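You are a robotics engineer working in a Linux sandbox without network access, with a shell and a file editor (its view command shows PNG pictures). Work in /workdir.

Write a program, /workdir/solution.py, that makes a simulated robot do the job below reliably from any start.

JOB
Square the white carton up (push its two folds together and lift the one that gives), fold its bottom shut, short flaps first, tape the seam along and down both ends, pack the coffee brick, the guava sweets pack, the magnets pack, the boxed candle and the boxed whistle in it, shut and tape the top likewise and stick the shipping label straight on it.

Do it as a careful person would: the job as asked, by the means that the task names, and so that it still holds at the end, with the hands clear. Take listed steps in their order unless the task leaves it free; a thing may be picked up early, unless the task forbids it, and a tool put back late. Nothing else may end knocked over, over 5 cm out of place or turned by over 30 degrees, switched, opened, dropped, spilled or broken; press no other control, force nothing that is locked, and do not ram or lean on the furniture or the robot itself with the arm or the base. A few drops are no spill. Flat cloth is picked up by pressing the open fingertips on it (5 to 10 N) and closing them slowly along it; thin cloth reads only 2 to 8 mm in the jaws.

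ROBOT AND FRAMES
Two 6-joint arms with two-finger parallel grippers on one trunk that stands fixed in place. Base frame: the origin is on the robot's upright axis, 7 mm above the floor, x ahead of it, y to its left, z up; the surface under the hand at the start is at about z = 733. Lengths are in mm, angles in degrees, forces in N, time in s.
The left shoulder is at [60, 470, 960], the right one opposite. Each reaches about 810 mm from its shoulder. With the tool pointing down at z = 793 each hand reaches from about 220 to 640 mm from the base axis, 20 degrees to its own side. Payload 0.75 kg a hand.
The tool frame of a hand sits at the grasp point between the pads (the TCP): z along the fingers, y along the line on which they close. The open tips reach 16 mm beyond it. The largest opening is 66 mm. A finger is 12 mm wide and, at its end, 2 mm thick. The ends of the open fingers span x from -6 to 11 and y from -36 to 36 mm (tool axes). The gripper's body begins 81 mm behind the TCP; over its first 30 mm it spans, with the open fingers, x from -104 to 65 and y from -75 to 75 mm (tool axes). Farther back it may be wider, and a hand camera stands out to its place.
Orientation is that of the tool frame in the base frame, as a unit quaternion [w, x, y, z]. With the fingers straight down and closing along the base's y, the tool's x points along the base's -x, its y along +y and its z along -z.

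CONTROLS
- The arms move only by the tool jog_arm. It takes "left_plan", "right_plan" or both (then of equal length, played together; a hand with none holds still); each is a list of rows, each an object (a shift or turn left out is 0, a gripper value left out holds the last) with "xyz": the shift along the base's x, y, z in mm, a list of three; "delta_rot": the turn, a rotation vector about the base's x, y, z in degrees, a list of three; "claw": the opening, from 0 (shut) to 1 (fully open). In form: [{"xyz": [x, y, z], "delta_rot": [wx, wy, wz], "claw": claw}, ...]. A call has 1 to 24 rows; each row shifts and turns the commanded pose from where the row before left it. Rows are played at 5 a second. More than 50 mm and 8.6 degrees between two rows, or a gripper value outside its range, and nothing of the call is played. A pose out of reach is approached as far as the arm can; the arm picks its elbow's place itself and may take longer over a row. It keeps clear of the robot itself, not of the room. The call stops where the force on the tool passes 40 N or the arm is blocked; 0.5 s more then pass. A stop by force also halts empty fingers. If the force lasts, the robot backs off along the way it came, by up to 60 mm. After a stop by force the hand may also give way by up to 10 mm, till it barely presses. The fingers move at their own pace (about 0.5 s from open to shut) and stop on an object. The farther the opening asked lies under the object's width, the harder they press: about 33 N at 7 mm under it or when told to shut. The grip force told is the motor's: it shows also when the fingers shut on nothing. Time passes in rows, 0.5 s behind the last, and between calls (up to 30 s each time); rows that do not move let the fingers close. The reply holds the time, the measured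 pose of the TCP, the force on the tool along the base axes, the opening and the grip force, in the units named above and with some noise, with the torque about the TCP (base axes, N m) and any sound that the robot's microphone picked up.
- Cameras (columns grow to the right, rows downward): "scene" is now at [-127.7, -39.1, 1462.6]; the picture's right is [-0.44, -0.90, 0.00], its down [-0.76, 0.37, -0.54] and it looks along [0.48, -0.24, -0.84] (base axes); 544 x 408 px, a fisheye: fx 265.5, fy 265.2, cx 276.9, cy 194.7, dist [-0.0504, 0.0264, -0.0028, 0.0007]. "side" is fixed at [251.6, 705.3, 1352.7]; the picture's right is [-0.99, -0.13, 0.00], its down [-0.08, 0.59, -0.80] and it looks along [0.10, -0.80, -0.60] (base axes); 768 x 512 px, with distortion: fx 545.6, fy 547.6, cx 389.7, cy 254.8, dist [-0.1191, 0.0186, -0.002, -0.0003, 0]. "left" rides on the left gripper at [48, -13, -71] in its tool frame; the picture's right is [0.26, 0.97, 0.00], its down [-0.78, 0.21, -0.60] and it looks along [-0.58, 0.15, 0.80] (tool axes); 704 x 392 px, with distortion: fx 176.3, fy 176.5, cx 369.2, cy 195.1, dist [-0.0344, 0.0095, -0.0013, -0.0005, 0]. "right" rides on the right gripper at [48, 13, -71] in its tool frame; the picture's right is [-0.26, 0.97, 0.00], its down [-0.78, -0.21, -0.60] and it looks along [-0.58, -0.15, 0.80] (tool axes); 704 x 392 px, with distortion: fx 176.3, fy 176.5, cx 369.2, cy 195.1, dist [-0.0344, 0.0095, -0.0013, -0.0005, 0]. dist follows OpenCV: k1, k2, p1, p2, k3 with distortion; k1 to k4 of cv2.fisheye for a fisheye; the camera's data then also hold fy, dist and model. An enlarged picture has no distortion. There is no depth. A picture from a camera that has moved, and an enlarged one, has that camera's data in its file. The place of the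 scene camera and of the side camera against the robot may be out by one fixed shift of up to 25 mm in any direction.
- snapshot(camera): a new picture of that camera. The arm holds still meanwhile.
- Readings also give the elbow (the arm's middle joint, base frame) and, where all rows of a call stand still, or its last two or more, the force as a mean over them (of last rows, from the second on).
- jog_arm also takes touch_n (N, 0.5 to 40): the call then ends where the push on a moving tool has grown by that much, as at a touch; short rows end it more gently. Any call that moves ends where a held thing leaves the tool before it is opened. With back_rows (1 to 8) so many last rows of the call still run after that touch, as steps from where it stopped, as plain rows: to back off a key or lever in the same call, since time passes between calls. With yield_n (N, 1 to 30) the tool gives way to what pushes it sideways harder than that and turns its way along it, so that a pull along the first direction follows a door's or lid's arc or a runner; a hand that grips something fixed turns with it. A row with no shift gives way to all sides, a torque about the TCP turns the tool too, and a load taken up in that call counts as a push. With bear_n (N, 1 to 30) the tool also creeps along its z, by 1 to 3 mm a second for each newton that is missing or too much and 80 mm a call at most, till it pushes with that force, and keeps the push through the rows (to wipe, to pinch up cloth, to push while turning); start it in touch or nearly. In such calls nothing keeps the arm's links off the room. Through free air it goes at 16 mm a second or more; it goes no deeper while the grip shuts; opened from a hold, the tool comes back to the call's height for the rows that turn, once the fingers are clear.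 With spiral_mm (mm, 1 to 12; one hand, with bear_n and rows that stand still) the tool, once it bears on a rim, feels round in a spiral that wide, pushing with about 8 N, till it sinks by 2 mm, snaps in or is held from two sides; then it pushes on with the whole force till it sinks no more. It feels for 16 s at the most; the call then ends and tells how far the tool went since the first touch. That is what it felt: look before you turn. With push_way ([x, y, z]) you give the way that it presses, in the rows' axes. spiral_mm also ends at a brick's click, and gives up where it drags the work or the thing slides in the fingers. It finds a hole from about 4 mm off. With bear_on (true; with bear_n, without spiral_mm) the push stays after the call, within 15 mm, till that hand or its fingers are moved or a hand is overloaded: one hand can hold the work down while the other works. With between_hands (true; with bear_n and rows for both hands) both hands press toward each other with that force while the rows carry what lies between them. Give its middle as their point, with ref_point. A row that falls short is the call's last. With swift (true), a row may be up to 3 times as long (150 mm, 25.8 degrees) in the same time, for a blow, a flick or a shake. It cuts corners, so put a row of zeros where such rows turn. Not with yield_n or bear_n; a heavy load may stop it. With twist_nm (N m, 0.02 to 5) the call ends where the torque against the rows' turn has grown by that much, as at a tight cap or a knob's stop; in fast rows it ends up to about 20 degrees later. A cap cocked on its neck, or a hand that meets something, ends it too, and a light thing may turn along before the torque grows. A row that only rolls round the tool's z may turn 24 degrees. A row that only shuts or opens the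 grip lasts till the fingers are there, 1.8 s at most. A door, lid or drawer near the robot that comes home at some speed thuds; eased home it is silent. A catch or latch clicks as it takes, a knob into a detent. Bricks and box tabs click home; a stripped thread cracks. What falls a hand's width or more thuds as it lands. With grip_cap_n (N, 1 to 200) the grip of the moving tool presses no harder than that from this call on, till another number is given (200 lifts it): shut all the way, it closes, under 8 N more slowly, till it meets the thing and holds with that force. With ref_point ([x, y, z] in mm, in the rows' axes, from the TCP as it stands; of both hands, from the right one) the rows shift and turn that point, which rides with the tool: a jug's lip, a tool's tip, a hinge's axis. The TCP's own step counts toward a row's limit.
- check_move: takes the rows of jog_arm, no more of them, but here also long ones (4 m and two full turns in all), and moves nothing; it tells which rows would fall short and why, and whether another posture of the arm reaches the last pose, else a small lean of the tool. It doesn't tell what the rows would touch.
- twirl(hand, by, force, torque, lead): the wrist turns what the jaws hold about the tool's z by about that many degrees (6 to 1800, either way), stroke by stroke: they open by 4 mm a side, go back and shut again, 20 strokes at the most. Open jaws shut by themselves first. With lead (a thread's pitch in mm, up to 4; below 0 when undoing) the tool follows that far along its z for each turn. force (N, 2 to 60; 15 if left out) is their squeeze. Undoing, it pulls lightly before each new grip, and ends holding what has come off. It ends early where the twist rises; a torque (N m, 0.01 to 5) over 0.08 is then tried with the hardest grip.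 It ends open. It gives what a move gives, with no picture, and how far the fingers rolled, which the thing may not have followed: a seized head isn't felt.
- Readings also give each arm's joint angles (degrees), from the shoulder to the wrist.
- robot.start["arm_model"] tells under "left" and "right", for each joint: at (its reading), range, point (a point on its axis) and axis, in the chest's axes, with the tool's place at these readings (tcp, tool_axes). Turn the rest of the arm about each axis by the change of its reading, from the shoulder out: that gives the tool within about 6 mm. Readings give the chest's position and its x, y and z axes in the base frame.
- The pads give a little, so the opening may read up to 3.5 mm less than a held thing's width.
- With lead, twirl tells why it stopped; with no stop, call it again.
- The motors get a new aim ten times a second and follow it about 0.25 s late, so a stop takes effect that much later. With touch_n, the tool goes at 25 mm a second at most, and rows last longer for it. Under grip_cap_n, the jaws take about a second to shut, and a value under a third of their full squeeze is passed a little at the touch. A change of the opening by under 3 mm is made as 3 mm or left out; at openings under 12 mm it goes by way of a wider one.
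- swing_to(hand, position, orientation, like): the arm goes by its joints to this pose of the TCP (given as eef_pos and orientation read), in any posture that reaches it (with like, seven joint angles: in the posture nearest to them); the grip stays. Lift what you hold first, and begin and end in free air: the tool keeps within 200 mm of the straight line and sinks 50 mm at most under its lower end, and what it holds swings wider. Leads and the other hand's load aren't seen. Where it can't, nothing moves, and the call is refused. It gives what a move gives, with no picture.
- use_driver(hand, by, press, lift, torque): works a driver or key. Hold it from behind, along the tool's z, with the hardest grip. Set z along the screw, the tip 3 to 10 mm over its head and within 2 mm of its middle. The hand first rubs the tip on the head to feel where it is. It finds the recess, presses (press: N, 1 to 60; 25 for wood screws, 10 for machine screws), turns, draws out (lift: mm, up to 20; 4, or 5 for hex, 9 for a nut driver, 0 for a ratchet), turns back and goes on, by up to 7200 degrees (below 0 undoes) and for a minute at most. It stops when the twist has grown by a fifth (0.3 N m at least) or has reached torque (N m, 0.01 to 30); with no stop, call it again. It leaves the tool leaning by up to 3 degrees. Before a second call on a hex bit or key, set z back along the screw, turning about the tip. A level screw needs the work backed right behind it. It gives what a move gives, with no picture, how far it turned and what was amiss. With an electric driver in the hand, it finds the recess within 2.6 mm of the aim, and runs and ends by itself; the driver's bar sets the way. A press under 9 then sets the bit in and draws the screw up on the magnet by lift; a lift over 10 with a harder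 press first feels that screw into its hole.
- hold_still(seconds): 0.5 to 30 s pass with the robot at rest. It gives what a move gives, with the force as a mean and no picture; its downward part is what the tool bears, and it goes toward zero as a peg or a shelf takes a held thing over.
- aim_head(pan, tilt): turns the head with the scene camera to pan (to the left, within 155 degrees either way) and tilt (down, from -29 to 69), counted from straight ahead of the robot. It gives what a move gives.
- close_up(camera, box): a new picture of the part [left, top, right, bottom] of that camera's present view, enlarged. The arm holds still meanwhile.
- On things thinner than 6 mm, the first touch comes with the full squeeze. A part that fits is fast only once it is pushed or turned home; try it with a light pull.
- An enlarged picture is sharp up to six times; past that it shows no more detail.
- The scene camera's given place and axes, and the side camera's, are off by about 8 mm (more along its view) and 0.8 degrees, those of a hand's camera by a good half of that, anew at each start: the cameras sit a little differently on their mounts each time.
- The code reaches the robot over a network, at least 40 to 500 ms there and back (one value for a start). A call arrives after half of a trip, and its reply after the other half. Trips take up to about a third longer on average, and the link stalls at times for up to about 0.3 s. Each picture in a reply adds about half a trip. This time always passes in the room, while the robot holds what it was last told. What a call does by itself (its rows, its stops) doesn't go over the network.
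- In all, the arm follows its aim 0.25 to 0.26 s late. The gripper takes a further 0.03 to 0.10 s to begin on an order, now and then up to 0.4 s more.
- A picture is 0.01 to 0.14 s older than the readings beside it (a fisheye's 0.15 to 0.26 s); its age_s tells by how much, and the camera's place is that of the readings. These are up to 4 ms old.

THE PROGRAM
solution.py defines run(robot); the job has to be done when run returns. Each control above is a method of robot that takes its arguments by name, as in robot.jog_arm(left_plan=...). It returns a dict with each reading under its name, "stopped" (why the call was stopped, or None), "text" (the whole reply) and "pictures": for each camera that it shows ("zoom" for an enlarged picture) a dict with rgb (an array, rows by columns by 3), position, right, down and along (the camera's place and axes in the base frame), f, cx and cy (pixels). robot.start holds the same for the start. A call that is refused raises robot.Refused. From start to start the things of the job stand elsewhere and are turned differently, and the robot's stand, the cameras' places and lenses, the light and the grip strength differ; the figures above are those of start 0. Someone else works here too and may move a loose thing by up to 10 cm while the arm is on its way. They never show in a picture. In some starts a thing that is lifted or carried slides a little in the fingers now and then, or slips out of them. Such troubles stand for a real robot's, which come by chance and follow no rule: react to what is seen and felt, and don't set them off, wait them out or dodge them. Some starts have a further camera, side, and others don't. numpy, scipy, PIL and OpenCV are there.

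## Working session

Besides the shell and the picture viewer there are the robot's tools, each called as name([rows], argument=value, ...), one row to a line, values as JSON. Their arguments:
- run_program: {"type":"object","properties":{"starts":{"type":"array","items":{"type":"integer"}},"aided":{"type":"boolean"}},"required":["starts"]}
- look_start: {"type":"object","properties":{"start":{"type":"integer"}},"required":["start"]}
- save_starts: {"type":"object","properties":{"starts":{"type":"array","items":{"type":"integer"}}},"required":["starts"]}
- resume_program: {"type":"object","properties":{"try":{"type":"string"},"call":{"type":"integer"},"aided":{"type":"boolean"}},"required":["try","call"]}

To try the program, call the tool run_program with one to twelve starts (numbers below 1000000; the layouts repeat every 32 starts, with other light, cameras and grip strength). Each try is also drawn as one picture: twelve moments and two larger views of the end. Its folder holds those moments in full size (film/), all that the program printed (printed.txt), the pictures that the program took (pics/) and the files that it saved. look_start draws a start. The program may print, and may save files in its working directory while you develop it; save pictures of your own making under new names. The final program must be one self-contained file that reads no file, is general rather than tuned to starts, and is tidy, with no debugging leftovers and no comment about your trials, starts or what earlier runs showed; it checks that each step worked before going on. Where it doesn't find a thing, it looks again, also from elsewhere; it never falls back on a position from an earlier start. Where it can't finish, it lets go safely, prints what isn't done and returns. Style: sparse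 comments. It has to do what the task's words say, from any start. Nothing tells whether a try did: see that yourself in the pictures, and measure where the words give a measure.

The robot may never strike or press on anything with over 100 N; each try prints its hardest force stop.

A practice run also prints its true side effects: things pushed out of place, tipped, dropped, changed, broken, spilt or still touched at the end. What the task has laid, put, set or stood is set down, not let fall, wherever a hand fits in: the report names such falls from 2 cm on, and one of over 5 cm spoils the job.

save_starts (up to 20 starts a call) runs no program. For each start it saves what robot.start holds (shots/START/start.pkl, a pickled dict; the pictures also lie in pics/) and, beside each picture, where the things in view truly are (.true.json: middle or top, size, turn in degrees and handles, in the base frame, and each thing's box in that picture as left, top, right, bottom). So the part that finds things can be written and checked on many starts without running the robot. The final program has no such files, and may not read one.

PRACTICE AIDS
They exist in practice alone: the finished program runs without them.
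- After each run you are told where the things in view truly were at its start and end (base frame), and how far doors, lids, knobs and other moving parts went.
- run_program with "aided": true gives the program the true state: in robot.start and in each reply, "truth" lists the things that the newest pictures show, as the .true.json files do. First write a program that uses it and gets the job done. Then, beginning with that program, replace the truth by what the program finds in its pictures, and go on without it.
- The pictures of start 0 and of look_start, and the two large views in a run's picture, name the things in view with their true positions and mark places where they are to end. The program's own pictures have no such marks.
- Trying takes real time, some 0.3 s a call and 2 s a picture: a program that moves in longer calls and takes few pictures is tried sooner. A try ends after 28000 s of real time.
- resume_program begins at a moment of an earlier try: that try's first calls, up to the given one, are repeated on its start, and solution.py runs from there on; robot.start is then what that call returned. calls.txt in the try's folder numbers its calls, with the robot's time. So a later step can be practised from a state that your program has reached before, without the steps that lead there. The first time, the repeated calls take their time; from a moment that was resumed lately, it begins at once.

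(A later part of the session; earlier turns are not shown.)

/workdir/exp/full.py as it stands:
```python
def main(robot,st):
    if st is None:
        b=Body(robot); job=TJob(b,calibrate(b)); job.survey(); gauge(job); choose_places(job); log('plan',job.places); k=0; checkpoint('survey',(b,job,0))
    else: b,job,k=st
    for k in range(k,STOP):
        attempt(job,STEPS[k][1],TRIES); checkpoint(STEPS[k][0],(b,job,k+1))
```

```bash
cd /workdir && wc -l src/*.py exp/harness.py exp/lib1.py exp/full.py && cat src/u_main.py src/m_job.py
```

```text
   122 src/a_geometry.py
   278 src/b_arm.py
    82 src/c_camera.py
   156 src/d_calib.py
   208 src/e_room.py
   160 src/f_fit.py
   115 src/g_sight.py
    49 src/l_places.py
   196 src/m_job.py
   105 src/n_square.py
   156 src/o_carry.py
   108 src/p_flaps.py
   215 src/r_tape.py
   187 src/s_pack.py
    76 src/t_label.py
    86 src/u_main.py
    96 exp/harness.py
    79 exp/lib1.py
     6 exp/full.py
  2480 total
# ---------------------------------------------------------------- the job


def open_carton(job):
    if lying(job.carton) and (abs(job.skew) > 12 or job.upper[0] < 20):
        bring(job, slide_carton, job.places["squaring"], 16)
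        square_up(job)


def set_carton_up(job):
    open_carton(job)
    stand_up(job)


def shut_flaps(job):
    if job.upper[1::2].max() < 15:
        bring(job, drag_open_carton, job.places["work"], 14)
    if job.upper.min() < CREASED:
        return_gun(job)
        fold_flaps(job)


def tape_seam(job):
    left, right = job.body.arms
    if not job.tape_laid:
        shut_flaps(job)
        if job.gun is not None:
            pick_gun(job)
        if right.load and right.width > DEEP_WIDTH:
            pass_gun(job)
        if left.load:
            take_gun_deep(job)
        lay_tape(job)
        job.tape_laid = True
    return_gun(job)
    taped, job.tape_laid = seam_is_taped(job), False
    if not taped:
        raise Failed("the tape does not cover the seam and both ends")


def fill(job):
    bring(job, drag_open_carton, job.places["packing"], 35)
    while job.things:
        pack_one(job)


STEPS = [("room", make_room), ("square", open_carton), ("stand", set_carton_up), ("fold1", shut_flaps), ("tape1", tape_seam),
         ("flip", turn_over), ("pack", fill), ("fold2", shut_flaps), ("tape2", tape_seam), ("label", stick_label)]


def let_go(job):
    """Frees the hands that hold nothing aloft, and backs them off."""
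    body = job.body
    body.call("hold_still", seconds=1)
    for arm in body.arms:
        if arm.width < 6 or arm.opening > 0:
            arm.held, arm.load = Arm.held, None
        if not len(arm.held) and joint_distance(arm.aim, PARKED) > 10:
            body.grip(arm, min(arm.width + 12, OPENING))
            for T in backed(arm.target, 60), shifted(arm.target, 60 * Z):
                with suppress(Failed):
                    body.line(arm, T, step=12)
                    break


def recover(job):
    let_go(job)
    with suppress(Failed):
        job.see_carton(flaps=True)
    if job.carried and len(job.carried[1].held):
        put(job, *job.carried, job.things[job.carried[0]][0], 70)
    job.carried = None
    job.park()
    job.look_round()


def attempt(job, step, tries=5):
    for k in range(tries):
        try:
            if k:
                recover(job)
            return step(job)
        except (Failed, job.body.robot.Refused) as trouble:
            log("TROUBLE", trouble, where(trouble))
            if k == tries - 1:
                raise
# ---------------------------------------------------------------- what is known of the work


class Job:
    def __init__(self, body, table):
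        self.body, self.table = body, table
        self.top = self.carton = self.gun = self.gun_home = self.label = self.carried = None
        self.skew, self.upper, self.lower = FLAT, np.zeros(4), np.zeros(4)
        self.things, self.packed, self.places = {}, {}, {}
        self.platform, self.leaflet, self.overview = PLATFORM, [], []
        self.tape_laid = False

    @property
    def lid(self):
        """The frame of the shut upper face: x to the left end, y toward the robot."""
        return self.carton @ pose([0, 0, HALF_HEIGHT + BOARD / 2])

    def furniture(self):
        return [(pose([600, 0, self.table - 50]), vec(1200, 2000, 100)), self.platform, *ARM_BASES]

    def fixtures(self, *without):
        boxes = list(self.leaflet)
        if self.label is not None and "label" not in without:
            boxes.append((self.label @ pose([14, 0, -37]), vec(144, 120, 76)))
        if self.gun is not None and "tape gun" not in without:
            boxes += [(self.gun @ pose(middle), vec(*size)) for middle, size in GUN_BOXES]
        return boxes

    def room(self, *without):
        boxes = self.furniture() + self.fixtures(*without) + [box for name, box in self.things.items() if name not in without]
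        if self.carton is not None and "carton" not in without:
            boxes += carton_boxes(self.carton, self.upper, self.lower, self.skew)
        return boxes

    def inland(self, points):
        """How far these points lie within the table's edge."""
        return (self.top[1] / 2 - np.abs(apply(inv(self.top[0]), points)[..., :2])).min(-1)

    def fly(self, *goals, without=()):
        """Takes arms to (arm, joints or the poses to follow next, opening) through free air."""
        goals = [(arm, entry(arm, to) if isinstance(to, list) else to, width) for arm, to, width in goals]
        for arm, q, _ in goals:
            if q is None:
                raise Failed(f"the {arm.name} arm does not reach")
        self.overview = []
        travel(self.body, self.room(*without), *goals)

    def park(self, *arms):
        away = [(arm, PARKED, OPENING) for arm in arms or self.body.arms if joint_distance(arm.aim, PARKED) > 10 and not len(arm.held)]
        if away:
            self.fly(*away)

    def look(self, camera, name=None, points=None):
        """A picture, enlarged around the points if they are far, with all that may hide the named thing in it."""
        body = self.body
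        wide = points is None or camera != "scene" and norm(points.mean(0) - getattr(body, camera).pose[:3, 3]) < 180
        picture = body.snapshot(camera) if wide else body.close_up(camera, points)
        picture.balanced = np.float32(picture.rgb * body.balance[camera])
        centres, radii = zip(*[arm_spheres(arm, arm.q, arm.width, bare=True) for arm in body.arms])
        picture.spheres = np.hstack(centres)[0], np.hstack(radii)
        picture.boxes = [(self.platform[0], self.platform[1] + 4)] + (self.room(name)[2:] if name else [])
        return picture

    def whole_table(self):
        self.overview = self.overview or [self.look("scene", None, part + self.table * Z) for part in TABLE_PARTS]
        return self.overview

    def likely(self, name, height, outlines, turns, pictures):
        plan = Plan(self.table + height, cell=4.0)
        free = np.minimum(self.inland(plan.points) + 25, gaps(plan.points, 0, self.fixtures(name))) > 12
        return candidates(pictures, plan, outlines, turns, 3, free)

    def seek(self, name, span, refine, expected, guesses=None, hands=()):
        """What refine(pictures, pose) finds at the expected pose, or else at one of the guesses for the whole table."""
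        def closely(poses, cameras, least):
            for T in poses:
                *state, found, seen = refine([self.look(camera, name, apply(T, span)) for camera in cameras], T)
                if sure(found, seen, least):
                    return state

        state = expected is not None and closely([expected], ["scene"] + [arm.name for arm in hands], 14)
        for cameras in ["scene"], ["scene", "left", "right"]:
            if guesses and not state:
                self.park()
                poses = guesses(self.whole_table() + [self.look(camera) for camera in cameras[1:]])
                state = closely(poses + [expected] * (expected is not None), cameras, 27)
        if not state:
            raise Failed(f"the {name} is not to be seen")
        return state

    def see_carton(self, *hands, anywhere=False, flaps=False):
        def refine(pictures, C):
            return (fit_flaps if flaps else fit_carton)(pictures, C, self.skew, self.upper, self.lower)

        def guesses(pictures):
            if self.carton is None:
                outline = {"white": rectangle((414, 270))}
                return [T @ pose(R=rx(-90)) for T in self.likely("carton", 7, outline, range(45, 136, 5), pictures)]
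            C, self.skew, self.upper = search_carton(pictures, self.carton, self.skew, self.upper, self.lower)
            return [C]

        shapes = carton_boxes(np.eye(4), self.upper, self.lower, self.skew) + (anywhere or flaps) * carton_boxes(np.eye(4), skew=50 * anywhere)
        span = np.vstack([apply(T, box_corners(size + 50)) for T, size in shapes])
        if self.carton is not None:
            self.carton = shifted(self.carton, (self.table - lowest(carton_boxes(self.carton, self.upper * 0, self.lower, self.skew))) * Z)
        self.carton, self.skew, self.upper = self.seek("carton", span, refine, self.carton, anywhere and guesses, hands)
        return self.carton

    def see_gun(self, *hands, anywhere=False):
        def guesses(pictures):
            parts = {"red": rectangle((136, 40), (-88, -17)), "not wood": circle(36, 8, 64)}
            return [shifted(T, -32 * Z) for T in self.likely("tape gun", 32, parts, range(0, 360, 10), pictures)]

        refine = partial(fit_pose, solids=GUN_SOLIDS, spread=on_table(12, 6))
        self.gun, = self.seek("tape gun", GUN_SPAN, refine, self.gun, anywhere and guesses, hands)
        return self.gun

    def see_label(self, *hands, anywhere=False):
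        def guesses(pictures):
            feeder = {"black": rectangle((200, 140))}
            return [T @ pose([-20, 0, 37]) for T in self.likely("label", 38, feeder, range(-60, 61, 10), pictures)]

        refine = partial(fit_pose, solids=LABEL_SOLIDS, spread=on_table(14, 10))
        self.label, = self.seek("label", box_corners([220, 190, 0]), refine, self.label, anywhere and guesses, hands)
        return self.label

    def see_thing(self, name, *hands, anywhere=False):
        size, colour = vec(*THINGS[name][0]), THINGS[name][1]
        place, known = self.things.get(name, (None, size))

        def refine(pictures, T):
            sides = [size] + [size[[0, 2, 1]]] * int(size[1] > size[2] + 5)
            lies = itertools.product(sides, (0, -35, 35, 90)) if anywhere else [(known, 0)]
            return best_fit((size, *fit_pose(pictures, self.resting(T @ pose(R=rz(turn)), size), [block(size, colour, piece=12)],
                                             on_table(10, 14))) for size, turn in lies)

        guesses = partial(self.likely, name, size[2] / 2, {colour: rectangle(size + 20)}, range(0, 180, 15))
        self.things[name] = tuple(self.seek(name, box_corners([180, 180, 40]), refine, place, anywhere and guesses, hands)[::-1])
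        return self.things[name]

    def resting(self, T, size):
        """This pose at the height at which a thing lies there, on the table or on the flat carton."""
        raised = self.skew > 75 and np.all(np.abs(apply(inv(self.carton), T[:3, 3]))[::2] < [207, 135])
        return pose([*T[:2, 3], self.table + 11 * raised + size[2] / 2], T[:3, :3])

    def see_held(self, name, arm, grip):
        """The grip that the hand truly has on a thing."""
        size = self.things[name][1]
        askew = np.clip(3 * (arm.width - size[1]), 1.5, 14)
        refine = partial(fit_pose, solids=[block(size, THINGS[name][1], piece=12)], spread=(7, 1.5, 6, askew, 12, askew), pivot=grip)
        T, = self.seek(name, box_corners(size + 70), refine, arm.pose @ inv(grip), hands=[arm])
        return inv(T) @ arm.pose

    def see_held_gun(self, arm, grip, sags=(0,)):
        def refine(pictures, T):
            pivot = grip @ pose([3.5, 0, 6.6])
            return best_fit(fit_pose(pictures, T @ pivot @ pose(R=ry(-sag)) @ inv(pivot), GUN_SOLIDS, (6, 6, 6, 3, 6, 4), pivot)
                            for sag in sags)

        T, = self.seek("tape gun", GUN_SPAN, refine, arm.pose @ inv(grip))
        return inv(T) @ arm.pose

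    def see_held_label(self, grip):
        """The grip on the label as it will be once that lies flat."""
        pinch, right = pose(LABEL_PINCH), self.body.right

        def refine(pictures, hanging):
            def model(x, droop=LABEL_DROOP):
                return [right.pose @ inv(grip) @ pinch @ pose(x[:3], rz(x[3]) @ ry(droop + x[4]) @ rx(x[5])) @ inv(pinch)]
            x, found, seen = fit(pictures, LABEL_SOLIDS, model, (5, 10, 2, 8, 8, 2))
            return model(x * [1, 1, 0, 1, 0, 0], 0)[0], found, seen

        T, = self.seek("label", box_corners([170, 150, 70]) - 35 * Z, refine, right.pose @ inv(grip), hands=[right])
        return inv(T) @ right.pose

    def survey(self):
        wide = self.look("scene")
        self.platform = find_platform(self.whole_table())
        self.top = find_table(wide, self.table)
        self.leaflet = find_leaflet(wide, self.top[0])
        for see in self.sightings():
            see(anywhere=True)
        self.gun_home = self.gun

    def sightings(self):
        yield partial(self.see_carton, flaps=True)
        yield self.see_label
        if not any(arm.load for arm in self.body.arms):
            yield self.see_gun
        yield from [partial(self.see_thing, name) for name in THINGS if name not in self.packed]

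    def look_round(self):
        """What is hidden is taken to lie where it was last seen."""
        for see in self.sightings():
            with suppress(Failed):
                see(anywhere=True)
```

```bash
cd /workdir && cat src/a_geometry.py src/b_arm.py src/e_room.py
```

```text
"""Square up, tape, pack, close and label a carton with two soft arms. Units: mm, degrees, N."""
import itertools
from contextlib import suppress
from functools import partial

import cv2
import numpy as np
from scipy.ndimage import map_coordinates
from scipy.optimize import least_squares
from scipy.spatial.transform import Rotation

# ---------------------------------------------------------------- geometry

X, Y, Z = np.eye(3)
DOWN = np.diag([-1.0, 1.0, -1.0])
norm = np.linalg.norm


class Failed(Exception):
    pass


def vec(*values):
    return np.array(values, float)


def unit(v):
    return np.asarray(v, float) / norm(v)


def sin(a):
    return np.sin(np.radians(a))


def cos(a):
    return np.cos(np.radians(a))


def atan2(y, x):
    return np.degrees(np.arctan2(y, x))


def acos(c):
    return np.degrees(np.arccos(np.clip(c, -1, 1)))


def wrap(a, period=360):
    return (a + period / 2) % period - period / 2


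def turning(i, j, a):
    """Turns axis i toward axis j, by one angle or by each of an array."""
    R = np.zeros(np.shape(a) + (3, 3))
    R[..., i, i] = R[..., j, j] = cos(a)
    R[..., j, i] = sin(a)
    R[..., i, j] = -R[..., j, i]
    R[..., 3 - i - j, 3 - i - j] = 1
    return R


rx, ry, rz = partial(turning, 1, 2), partial(turning, 2, 0), partial(turning, 0, 1)


def rot(w):
    return cv2.Rodrigues(np.radians(np.asarray(w, float)))[0]


def rotvec(R):
    return np.degrees(cv2.Rodrigues(np.ascontiguousarray(R))[0][:, 0])


def pose(p=(0, 0, 0), R=None):
    T = np.eye(4)
    T[:3, 3] = p
    if R is not None:
        T[:3, :3] = R
    return T


def inv(T):
    return pose(-T[:3, :3].T @ T[:3, 3], T[:3, :3].T)


def apply(T, points):
    return np.asarray(points, float) @ T[:3, :3].T + T[:3, 3]


def shifted(T, d):
    return pose(T[:3, 3] + d, T[:3, :3])


def nudged(T, x):
    return pose(T[:3, 3] + x[:3], rot(x[3:6]) @ T[:3, :3])


def offset(A, B):
    """The shift and turn that nudge pose A to pose B."""
    return np.r_[B[:3, 3] - A[:3, 3], rotvec(B[:3, :3] @ A[:3, :3].T)]


def axes(z, y):
    z = unit(z)
    x = unit(np.cross(y, z))
    return np.stack([x, np.cross(z, x), z], 1)


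def heading(v):
    return atan2(v[1], v[0])


def between(A, B, step=25.0, turn=5.0):
    d = offset(A, B)
    n = int(max(norm(d[:3]) / step, norm(d[3:]) / turn)) + 1
    return [nudged(A, d * (i + 1) / n) for i in range(n)]


def through(poses, step=25.0, turn=5.0):
    return [T for A, B in zip(poses, poses[1:]) for T in between(A, B, step, turn)]


def box_corners(size):
    return np.array(list(itertools.product((-0.5, 0.5), repeat=3))) * size
# ---------------------------------------------------------------- arms

ELBOW = vec(59.55, 0, 300)
UPPER_ARM, FOREARM, HAND = norm(ELBOW), 300.0, 199.7
REACH = 594.0
JOINT_MIN = vec(-170, -100, 28, -171, -101, -171)
JOINT_MAX = vec(170, 67, 174, 171, 122, 171)
DEAD_BAND = vec(0.16, 0.97, 0.42, 0.12, 0.2, 0.15)
STIFFNESS = vec(2.5, 4.5, 4.0, 1.2, 1.5, 0.4)  # N m per degree
TIP = 16.0
OPENING = 66.0


class Arm:
    """Kinematics of one arm. Poses and joints are true ones; the motors read them `error` short."""

    held = np.zeros((0, 4))
    opening = OPENING
    strain = 0
    bends = (1, -1)

    def __init__(self, name, reply):
        self.name = name
        self.side = 1 if name == "left" else -1
        self.shoulder = vec(60, 470 * self.side, 960)
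        self.error = np.zeros(6)
        self.mount = np.zeros(6)
        self.lean = np.zeros(6)
        self.load = None
        self.read(reply)
        self.command = self.forward(self.q + self.sag(self.q))
        self.aim = self.q

    def read(self, reply):
        w, x, y, z = reply[self.name + "_orientation"]
        self.read_pose = pose(reply[self.name + "_eef_pos"], Rotation.from_quat([x, y, z, w]).as_matrix())
        q = np.delete(reply[self.name + "_joint angles"], 2)
        J = self.jacobian(q)[:3]
        miss = self.read_pose[:3, 3] - self.forward(q)[:3, 3]
        self.read_q = q + J.T @ np.linalg.solve(J @ J.T + np.eye(3), miss)
        self.width = reply[self.name + "_gripper_width"]
        self.force = np.array(reply[self.name + "_force"])

    @property
    def q(self):
        return self.read_q + self.error

    @property
    def pose(self):
        return self.forward(self.q)

    @property
    def target(self):
        return self.forward(self.aim)

    def chain(self, q):
        s, q = -self.side, np.transpose(q)
        waist = rz(s * q[0])
        elbow = self.shoulder + waist @ ry(q[1]) @ ELBOW
        forearm = waist @ ry(q[1] + q[2]) @ rz(s * q[3])
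        wrist = elbow + FOREARM * forearm[..., 2]
        T = np.zeros(q.shape[1:] + (4, 4)) + np.eye(4)
        T[..., :3, :3] = forearm @ ry(q[4]) @ rz(s * q[5])
        T[..., :3, 3] = wrist + HAND * T[..., :3, 2]
        return waist, elbow, forearm, wrist, T

    def forward(self, q):
        return self.chain(q)[4]

    def jacobian(self, q):
        """Shift (mm) and turn (degrees) of the tool for one degree of each joint."""
        waist, elbow, forearm, wrist, T = self.chain(q)
        s = -self.side
        about = np.array([s * Z, waist[:, 1], waist[:, 1], s * forearm[:, 2], forearm[:, 1], s * T[:3, 2]])
        levers = T[:3, 3] - np.array([self.shoulder, self.shoulder, elbow, wrist, wrist, wrist])
        return np.c_[np.radians(np.cross(about, levers)), about].T

    def joints(self, poses, bend):
        """Joints for poses with the wrist bent one way, or None if one is out of reach."""
        s, T = -self.side, np.array(poses)
        w = T[:, :3, 3] - HAND * T[:, :3, 2] - self.shoulder
        d = norm(w, axis=1)
        if d.max() > REACH:
            return None
        slope = acos(w[:, 2] / d)
        lift = acos((UPPER_ARM**2 + d * d - FOREARM**2) / (2 * UPPER_ARM * d))
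        drop = acos((FOREARM**2 + d * d - UPPER_ARM**2) / (2 * FOREARM * d))
        shoulder = slope - lift - atan2(ELBOW[0], ELBOW[2])
        M = np.moveaxis(ry(-slope - drop) @ rz(-heading(w.T)) @ T[:, :3, :3], 0, 2)
        q = np.stack([s * heading(w.T), shoulder, slope + drop - shoulder, s * atan2(bend * M[1, 2], bend * M[0, 2]),
                      bend * acos(M[2, 2]), s * atan2(bend * M[2, 1], -bend * M[2, 0])], 1)
        return q if self.allows(q) else None

    def allows(self, q):
        return np.all((q - self.error > JOINT_MIN) & (q - self.error < JOINT_MAX))

    def postures(self, T):
        return [q[0] for q in (self.joints([T], bend) for bend in self.bends) if q is not None]

    def track(self, poses, q=None):
        """Joints along a path of poses, or None where the arm cannot follow it."""
        q = self.aim if q is None else q
        path = self.joints(poses, np.sign(q[4]))
        if path is None or np.abs(np.diff(path, axis=0, prepend=[q])).max() > 40 or np.abs(path[:, 4]).min() < 6:
            return None
        return path

    def sag(self, q):
        """How far the joints have to be sent on to bear the arm's own weight."""
        waist, elbow, _, wrist, T = self.chain(q)
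        out = np.diff([self.shoulder, elbow, wrist, T[:3, 3]], axis=0) @ waist[:, 0] / 300
        lift = self.jacobian(q)[2]
        return vec(0, out @ [-0.9, -0.8, -0.15], out @ [0, -0.35, -0.2], 0.125 * lift[3], 0.065 * lift[4],
                   -0.25 * self.side * T[2, 1])

    def give(self, q, force, point=(0, 0, 0)):
        """How far the joints yield to a force that acts at a point of the tool."""
        lever = self.forward(q)[:3, :3] @ point
        J = self.jacobian(q)
        return (np.degrees(J[:3]).T @ force + J[3:].T @ np.cross(lever, force)) / 1000 / STIFFNESS

    def order(self, q, push):
        """The pose to command so that the joints come to q in spite of friction, load and push."""
        strain = np.zeros(6)
        if self.load is not None:
            strain += self.give(q, self.load[0] * Z, self.load[1])
        if push is not None:
            strain += self.give(q, push[:3], push[3:])
        self.lean = np.clip(self.lean + (q + strain - self.aim - self.strain) / (0.1 if push is None else 0.2), -1, 1)
        self.aim, self.strain = q, strain
        return self.forward(q - self.error + self.sag(q) + strain + DEAD_BAND * self.lean)

    def learn(self, gain=0.7):
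        """A miss in free air tells that the robot's commanded pose is not quite where it is taken to be."""
        self.command = nudged(self.command, gain * offset(self.target, self.pose))


class Stroke:
    """Joints for each row of a move, with the opening (mm) and the push (force, tool point) to go with them."""

    def __init__(self, arm, joints, width=None, push=None):
        if joints is None:
            raise Failed(f"the {arm.name} arm does not reach")
        self.arm, self.joints = arm, list(joints)
        self.widths = None if width is None else np.broadcast_to(width, len(self.joints))
        self.pushes = None if push is None else np.broadcast_to(push, (len(self.joints), 6))

    def order(self, i):
        i = min(i, len(self.joints) - 1)
        T = self.arm.order(self.joints[i], None if self.pushes is None else self.pushes[i])
        return T, None if self.widths is None else self.widths[i]


def stroke(arm, poses, width=None, push=None):
    return Stroke(arm, arm.track(poses), width, push)


def pushing(force, point=(0, 0, TIP)):
    return np.r_[force, point]


class Body:
    """The robot with its two arms and its cameras."""

    def __init__(self, robot):
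        self.robot = robot
        self.left, self.right = self.arms = Arm("left", robot.start), Arm("right", robot.start)
        self.head_error, self.balance = np.zeros(6), {}
        self.views = {name: Picture(data) for name, data in robot.start["pictures"].items()}
        self.on_tool = {arm.name: inv(arm.read_pose) @ self.views[arm.name].pose for arm in self.arms}

    def other(self, arm):
        return self.right if arm is self.left else self.left

    def call(self, control, **arguments):
        reply = getattr(self.robot, control)(**arguments)
        if "left_eef_pos" in reply:
            for arm in self.arms:
                arm.read(reply)
        return reply

    def play(self, *strokes, learn=True, **options):
        """Plays strokes together and returns the sounds heard."""
        orders, heard = [], ""
        last = [s.arm.command for s in strokes]
        for i in range(max(len(s.joints) for s in strokes)):
            goals = [s.order(i) for s in strokes]
            steps = [offset(A, B) for A, (B, _) in zip(last, goals)]
            n = int(max(max(norm(d[:3]) / 48, norm(d[3:]) / 8.4) for d in steps)) + 1
            orders += [[(nudged(A, d * (k + 1) / n), w) for A, d, (_, w) in zip(last, steps, goals)] for k in range(n)]
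            last = [B for B, _ in goals]
        orders.append(orders[-1])
        for first in range(0, len(orders), 24):
            plans = {s.arm.name + "_plan": [self.row(s.arm, *both[k]) for both in orders[first:first + 24]]
                     for k, s in enumerate(strokes)}
            reply = self.call("jog_arm", **plans, **options)
            self.check(reply, [s.arm for s in strokes])
            heard += "".join(line for line in reply["text"].splitlines() if line.startswith("heard"))
        for s in strokes:
            if learn and s.pushes is None:
                s.arm.learn()
        return heard

    @staticmethod
    def check(reply, arms):
        if reply["stopped"] or "out of reach" in reply["text"]:
            for arm in arms:
                arm.command, arm.aim = arm.read_pose, arm.q
            raise Failed(f"a move was stopped: {reply['stopped'] or 'out of reach'}")

    @staticmethod
    def row(arm, T, width):
        d = offset(arm.command, T)
        arm.command = T
        row = {"xyz": d[:3].tolist(), "delta_rot": d[3:].tolist()}
        if width is not None:
            arm.opening = width
            row["claw"] = float(np.clip(width / OPENING, 0, 1))
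        return row

    def swing(self, arm, q):
        """Takes the wrist through its straight position, which rows cannot do."""
        T = arm.command = arm.order(q, None)
        x, y, z, w = Rotation.from_matrix(T[:3, :3]).as_quat()
        reply = self.call("swing_to", hand=arm.name, position=T[:3, 3].tolist(), orientation=[w, x, y, z],
                          like=np.insert(q - arm.error, 2, 0).tolist())
        self.check(reply, [arm])

    def settle(self, *arms, within=1.5, tries=4):
        for _ in range(tries):
            off = [a for a in arms if norm(offset(a.pose, a.target) * [1, 1, 1, 2, 2, 2]) > within]
            if not off:
                break
            self.play(*[Stroke(a, [a.aim]) for a in off])

    def touch_down(self, *arms):
        """Lowers hands that are just over something until they rest on it."""
        free = {a: a.force[2] for a in arms}
        for _ in range(8):
            moving = [a for a in arms if a.force[2] < free[a] + 7 and (a.pose - a.target)[2, 3] < 3.5]
            if not moving:
                break
            self.lines(*[(a, shifted(a.target, -2 * Z)) for a in moving], learn=False)

    def line(self, arm, *poses, step=25.0, turn=5.0, width=None, push=None, **options):
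        return self.play(stroke(arm, through([arm.target, *poses], step, turn), width, push), **options)

    def lines(self, *goals, step=25.0, **options):
        return self.play(*[stroke(arm, between(arm.target, T, step)) for arm, T in goals], **options)

    def grip(self, arm, width, **options):
        arm.opening = width
        rows = [{"claw": float(np.clip(width / OPENING, 0, 1))}] * 3
        self.call("jog_arm", **{arm.name + "_plan": rows}, **options)

    def placed(self, camera, picture):
        """Puts a picture's camera where it truly is."""
        if camera == "scene":
            picture.pose = nudged(picture.read_pose, self.head_error)
        else:
            arm = getattr(self, camera)
            picture.read_q = arm.read_q
            picture.pose = arm.pose @ nudged(self.on_tool[camera], arm.mount)
        return picture

    def snapshot(self, camera):
        self.views[camera] = Picture(self.call("snapshot", camera=camera)["pictures"][camera])
        return self.placed(camera, self.views[camera].copy())

    def close_up(self, camera, points):
        """An enlarged picture that holds these points."""
        view = self.placed(camera, self.views[camera].copy())
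        size = vec(*view.rgb.shape[1::-1])
        uv = np.clip(view.project(points), 0, size)
        half = np.maximum(np.ptp(uv, axis=0) / 2, size / 12)
        middle = np.clip((uv.min(0) + uv.max(0)) / 2, half, size - half)
        box = [int(v) for v in np.r_[middle - half, middle + half]]
        return self.placed(camera, Picture(self.call("close_up", camera=camera, box=box)["pictures"]["zoom"]))
# ---------------------------------------------------------------- shapes and free paths

FINGER = np.array([(3.3 - 3.3 * k + s * (2.5 + 13.5 * k), 1 + 15 * k, 14 - 64 * k, 2.2 + 8.3 * k)
                   for k in (0, 0.1, 0.22, 0.38, 0.56, 0.77, 1) for s in (-1, 1)] + [(-9, 17, -68, 12), (9, 17, -68, 12)])
PALM = np.array([(0, y, -90, 19) for y in (-62, -38, -13, 13, 38, 62)]
                + [(-12, 0, -115, 33), (-52, 0, -128, 18), (-89, 0, -119, 30), (0, 0, -160, 36), (0, 0, -200, 40)])
LENS = np.array([(53, -13, -85, 13), (32, -8, -88, 9)])
PLATFORM = (pose([-70, 0, 803]), vec(500, 1400, 60))
ARM_BASES = [(pose([60, y, 873]), vec(180, 180, 80)) for y in (-470, 470)]


def arm_spheres(arm, q, width, bare=False):
    """Centres and radii of spheres that cover the arm, its hand and what it holds, for each row of joints."""
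    _, elbow, _, wrist, T = arm.chain(np.atleast_2d(q))
    finger = FINGER + [0, width / 2, 0, 0]
    hand = np.vstack([finger, finger * [1, -1, 1, 1], PALM, LENS * [1, arm.side, 1, 1], Arm.held if bare else arm.held])
    links = np.r_[np.linspace(wrist, elbow, 8)[1:], np.linspace(elbow, arm.shoulder, 6)[1:4]].swapaxes(0, 1)
    centres = hand[:, :3] @ T[:, :3, :3].swapaxes(1, 2) + T[:, None, :3, 3]
    return np.hstack([centres, links]), np.r_[hand[:, 3], [38] * 4, [50] * 6]


def gaps(centres, radii, boxes):
    """Distance of each sphere from the nearest box (pose, size), as far as it matters."""
    points, least = centres.reshape(-1, 3), np.full(centres.size // 3, 110.0)
    for T, size in boxes:
        near = ((points - T[:3, 3]) ** 2) @ np.ones(3) < (norm(size) / 2 + 110) ** 2
        d = np.abs(T[:3, :3].T @ (points[near] - T[:3, 3]).T) - size[:, None] / 2
        least[near] = np.minimum(least[near], norm(np.maximum(d, 0), axis=0) + np.minimum(d.max(0), 0))
    return least.reshape(centres.shape[:-1]) - radii


def lowest(boxes):
    return min(apply(T, box_corners(size))[:, 2].min() for T, size in boxes)


def gap_between(a, b):
    """The least distance of two sets of spheres, row by row."""
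    squares = (a[0] ** 2).sum(2)[:, :, None] + (b[0] ** 2).sum(2)[:, None] - 2 * a[0] @ b[0].swapaxes(1, 2)
    return (np.sqrt(np.abs(squares)) - a[1][:, None] - b[1]).min((1, 2))


HALF_LENGTH, HALF_WIDTH, HALF_HEIGHT, FLAP, BOARD = 122.0, 87.0, 50.5, 86.5, 4.0


def hinge(k, end=1, skew=0):
    """Frame of a flap's hinge in the carton's (x along, z to the upper end): x out of the wall, z along the unfolded flap.

    Flaps 0 and 2 are the short ones. The carton is square at a skew of 0 and flat at 88."""
    if k % 2:
        wall = pose((2 - k) * (rz(-skew) @ vec(0, HALF_WIDTH - 2, 0) + 2 * Y), rz(90 * k))
    else:
        wall = pose((1 - k) * HALF_LENGTH * X, rz(90 * k - skew))
    return wall @ pose(R=rx(90 - 90 * end)) @ pose((HALF_HEIGHT if k % 2 else HALF_HEIGHT - BOARD) * Z)


def carton_boxes(C, upper=(0, 0, 0, 0), lower=(0, 0, 0, 0), skew=0):
    boxes = []
    for k in range(4):
        span = 2 * (HALF_LENGTH if k % 2 else HALF_WIDTH) - BOARD
        top = hinge(k, 1, skew)
        boxes.append((C @ top @ pose(-top[2, 3] * Z), vec(BOARD, span + 2 * BOARD, 2 * top[2, 3])))
        for end, folds in ((1, upper), (-1, lower)):
            boxes.append((C @ hinge(k, end, skew) @ pose(R=ry(-folds[k])) @ pose(FLAP / 2 * Z), vec(BOARD, span, FLAP)))
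    return boxes


def pointing(head, pitch, roll=0):
    """Tool axes for fingers that point along a heading and down by a pitch; unrolled, the small camera is below."""
    return rz(head) @ ry(90 + pitch) @ rz(roll)


def fingertip(point, R, y=0.0):
    return pose(point, R) @ pose([-3.3, -y, -TIP])


def backed(T, by):
    return T @ pose([0, 0, -by])


def from_above(T, height):
    return [shifted(T, height * Z), T]


def joint_distance(a, b):
    return norm((a - b) * vec(1.3, 1.3, 1.2, 0.8, 0.8, 0.7), axis=-1)


def free_path(arm, goal, boxes, other, width, margin=25.0):
    """Corners of a path by the joints that keeps clear of the boxes and of the other arm's spheres."""

    def clearance(q):
        spheres = arm_spheres(arm, q, width)
        return np.minimum(gaps(*spheres, boxes).min(1), gap_between(spheres, other))

    def clear(a, b):
        line = np.array(joint_line(a, b, 2))
        needed = np.minimum(margin, np.min([c - 3 + joint_distance(line, end) for end, c in ends], 0))
        return all(np.all(clearance(line[::k]) > needed[::k]) for k in (8, 1))

    def near(q):
        if random.random() < 0.5:
            return q + random.normal(size=6) * vec(15, 12, 15, 30, 25, 30) + random.random() * (PARKED - q) * [0.5, 1, 1, 0, 0, 0]
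        T = arm.forward(q)
        away = random.uniform(0, 130) * Z - random.uniform(0, 110) * T[:3, 2] + random.normal(size=3) * 12
        path = arm.track(between(T, shifted(T, away)), q)
        return q if path is None else path[-1]

    random = np.random.default_rng(0)
    ends = [(q, clearance(q)) for q in (arm.aim, goal)]
    trees = [[arm.aim]], [[goal]]
    for k in range(500):
        mine, theirs = trees[k % 2], trees[1 - k % 2]
        path = mine[random.integers(len(mine))]
        q = near(path[-1]) if k else arm.aim
        if k and not (arm.allows(q) and abs(q[4]) > 20 and clear(path[-1], q)):
            continue
        mine.append(path + [q])
        for rest in sorted(theirs, key=lambda p: joint_distance(p[-1], q))[:3]:
            if clear(q, rest[-1]):
                found, corners = (mine[-1] + rest[::-1])[::1 - 2 * (k % 2)], []
                while len(found) > 1:
                    found = found[next(i for i in range(len(found) - 1, 0, -1) if i == 1 or clear(found[0], found[i])):]
                    corners.append(found[0])
                return corners
    return None


def travel(body, boxes, *goals):
    """Takes arms to (arm, joints, opening) through free air, together where they do not meet."""
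    for order in (goals, goals[::-1]):
        at = {a: (a.aim, a.width) for a in body.arms}
        strokes = []
        for arm, goal, width in order:
            widest = max(arm.width, width or 0)
            corners = free_path(arm, goal, boxes, arm_spheres(body.other(arm), *at[body.other(arm)]), widest)
            if corners is None:
                break
            rows = [q for a, b in zip([arm.aim] + corners, corners) for q in joint_line(a, b, 4.5 if arm.load else 6.5) + [b]]
            late = np.linspace(-1, 2, len(rows)) > 0
            strokes.append(Stroke(arm, rows, None if width is None else np.where(late, width, arm.opening)))
            at[arm] = goal, widest
        else:
            break
    else:
        raise Failed("no free way for the " + " and ".join(g[0].name for g in goals) + " arm")
    flips = any(s.arm.aim[4] * q[4] < 0 for s in strokes for q in s.joints)
    if len(strokes) == 2 and not flips and all(
            gap_between(*[arm_spheres(s.arm, s.joints[min(i, len(s.joints) - 1)], OPENING) for s in strokes])[0] > 50
            for i in range(max(len(s.joints) for s in strokes))):
        body.play(*strokes)
        return
    for s in strokes:
        bends = [np.sign(q[4]) * (abs(q[4]) > 14 or q is s.joints[-1]) for q in s.joints]
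        for bend, rows in itertools.groupby(range(len(bends)), bends.__getitem__):
            rows = list(rows)
            if bend * s.arm.aim[4] < 0:
                body.swing(s.arm, s.joints[rows[0]])
            if bend:
                body.play(Stroke(s.arm, [s.joints[i] for i in rows], None if s.widths is None else s.widths[rows]))


def entry(arm, poses):
    """Joints at the first of these poses from which the arm can follow them all, or None."""
    path = [poses[0]] + through(poses)
    tracks = [np.array(t) for t in (arm.track(path, q) for q in arm.postures(poses[0])) if t is not None]

    def cost(t):
        return joint_distance(t[0], arm.aim) + 20 * max(0, np.abs(t[:, [3, 5]]).max() - 155)

    return min(tracks, key=cost)[0] if tracks else None


def ease(arm, joints, boxes, width, others=(), touching=()):
    """Scores a path: clear of boxes, the other arm's spheres, the joints' limits and the straight wrist.

    The fingertips may meet the `touching` boxes."""
    some = joints[np.unique(np.linspace(0, len(joints) - 1, 9).astype(int))]
    centres, radii = arm_spheres(arm, some, width)
    clear = min(15, gaps(centres, radii, boxes).min(), gaps(centres[:, radii > 8], radii[radii > 8], touching).min(),
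                *[gap_between((centres, radii), other).min() - 5 for other in others])
    if gaps(centres, radii, [PLATFORM]).min() < 30:  # the robot keeps off its platform by the motors' readings
        clear = min(clear, gaps(*arm_spheres(arm, some - arm.error, width, bare=True), [PLATFORM]).min() + 2)
    read = joints - arm.error
    room = np.minimum(read - JOINT_MIN - [0, 0, 5, 0, 0, 0], JOINT_MAX - read).min()
    straight = np.abs(joints[:, 4]).min()
    return (clear + 0.6 * min(room - 12, 0) + 0.6 * min(straight - 22, 0) - 3 * (joints[0, 4] * arm.aim[4] < 0)
            - 0.01 * joint_distance(joints[0], arm.aim))


def ranked(arm, plan, choices, *surroundings, **more):
    """Score, arguments and first joints of each way to follow the poses that plan() gives, the easiest first."""
    found = []
    for choice in itertools.product(*choices):
        poses = plan(*choice)
        for q in arm.postures(poses[0]):
            joints = arm.track([poses[0]] + through(poses, 50, 12), q)
            if joints is not None:
                found.append((ease(arm, joints, *surroundings, **more), choice, q))
    return sorted(found, key=lambda f: -f[0])


def easiest(arm, plan, choices, *surroundings, **more):
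    found = ranked(arm, plan, choices, *surroundings, **more)
    if not found:
        raise Failed(f"the {arm.name} arm does not reach")
    score, choice, q = found[0]
    log("easiest", arm.name, choice, score, ii(q), worst(arm, arm.track(plan(*choice)[:1] + through(plan(*choice), 50, 12), q), *surroundings[:2]))
    return choice, q
```

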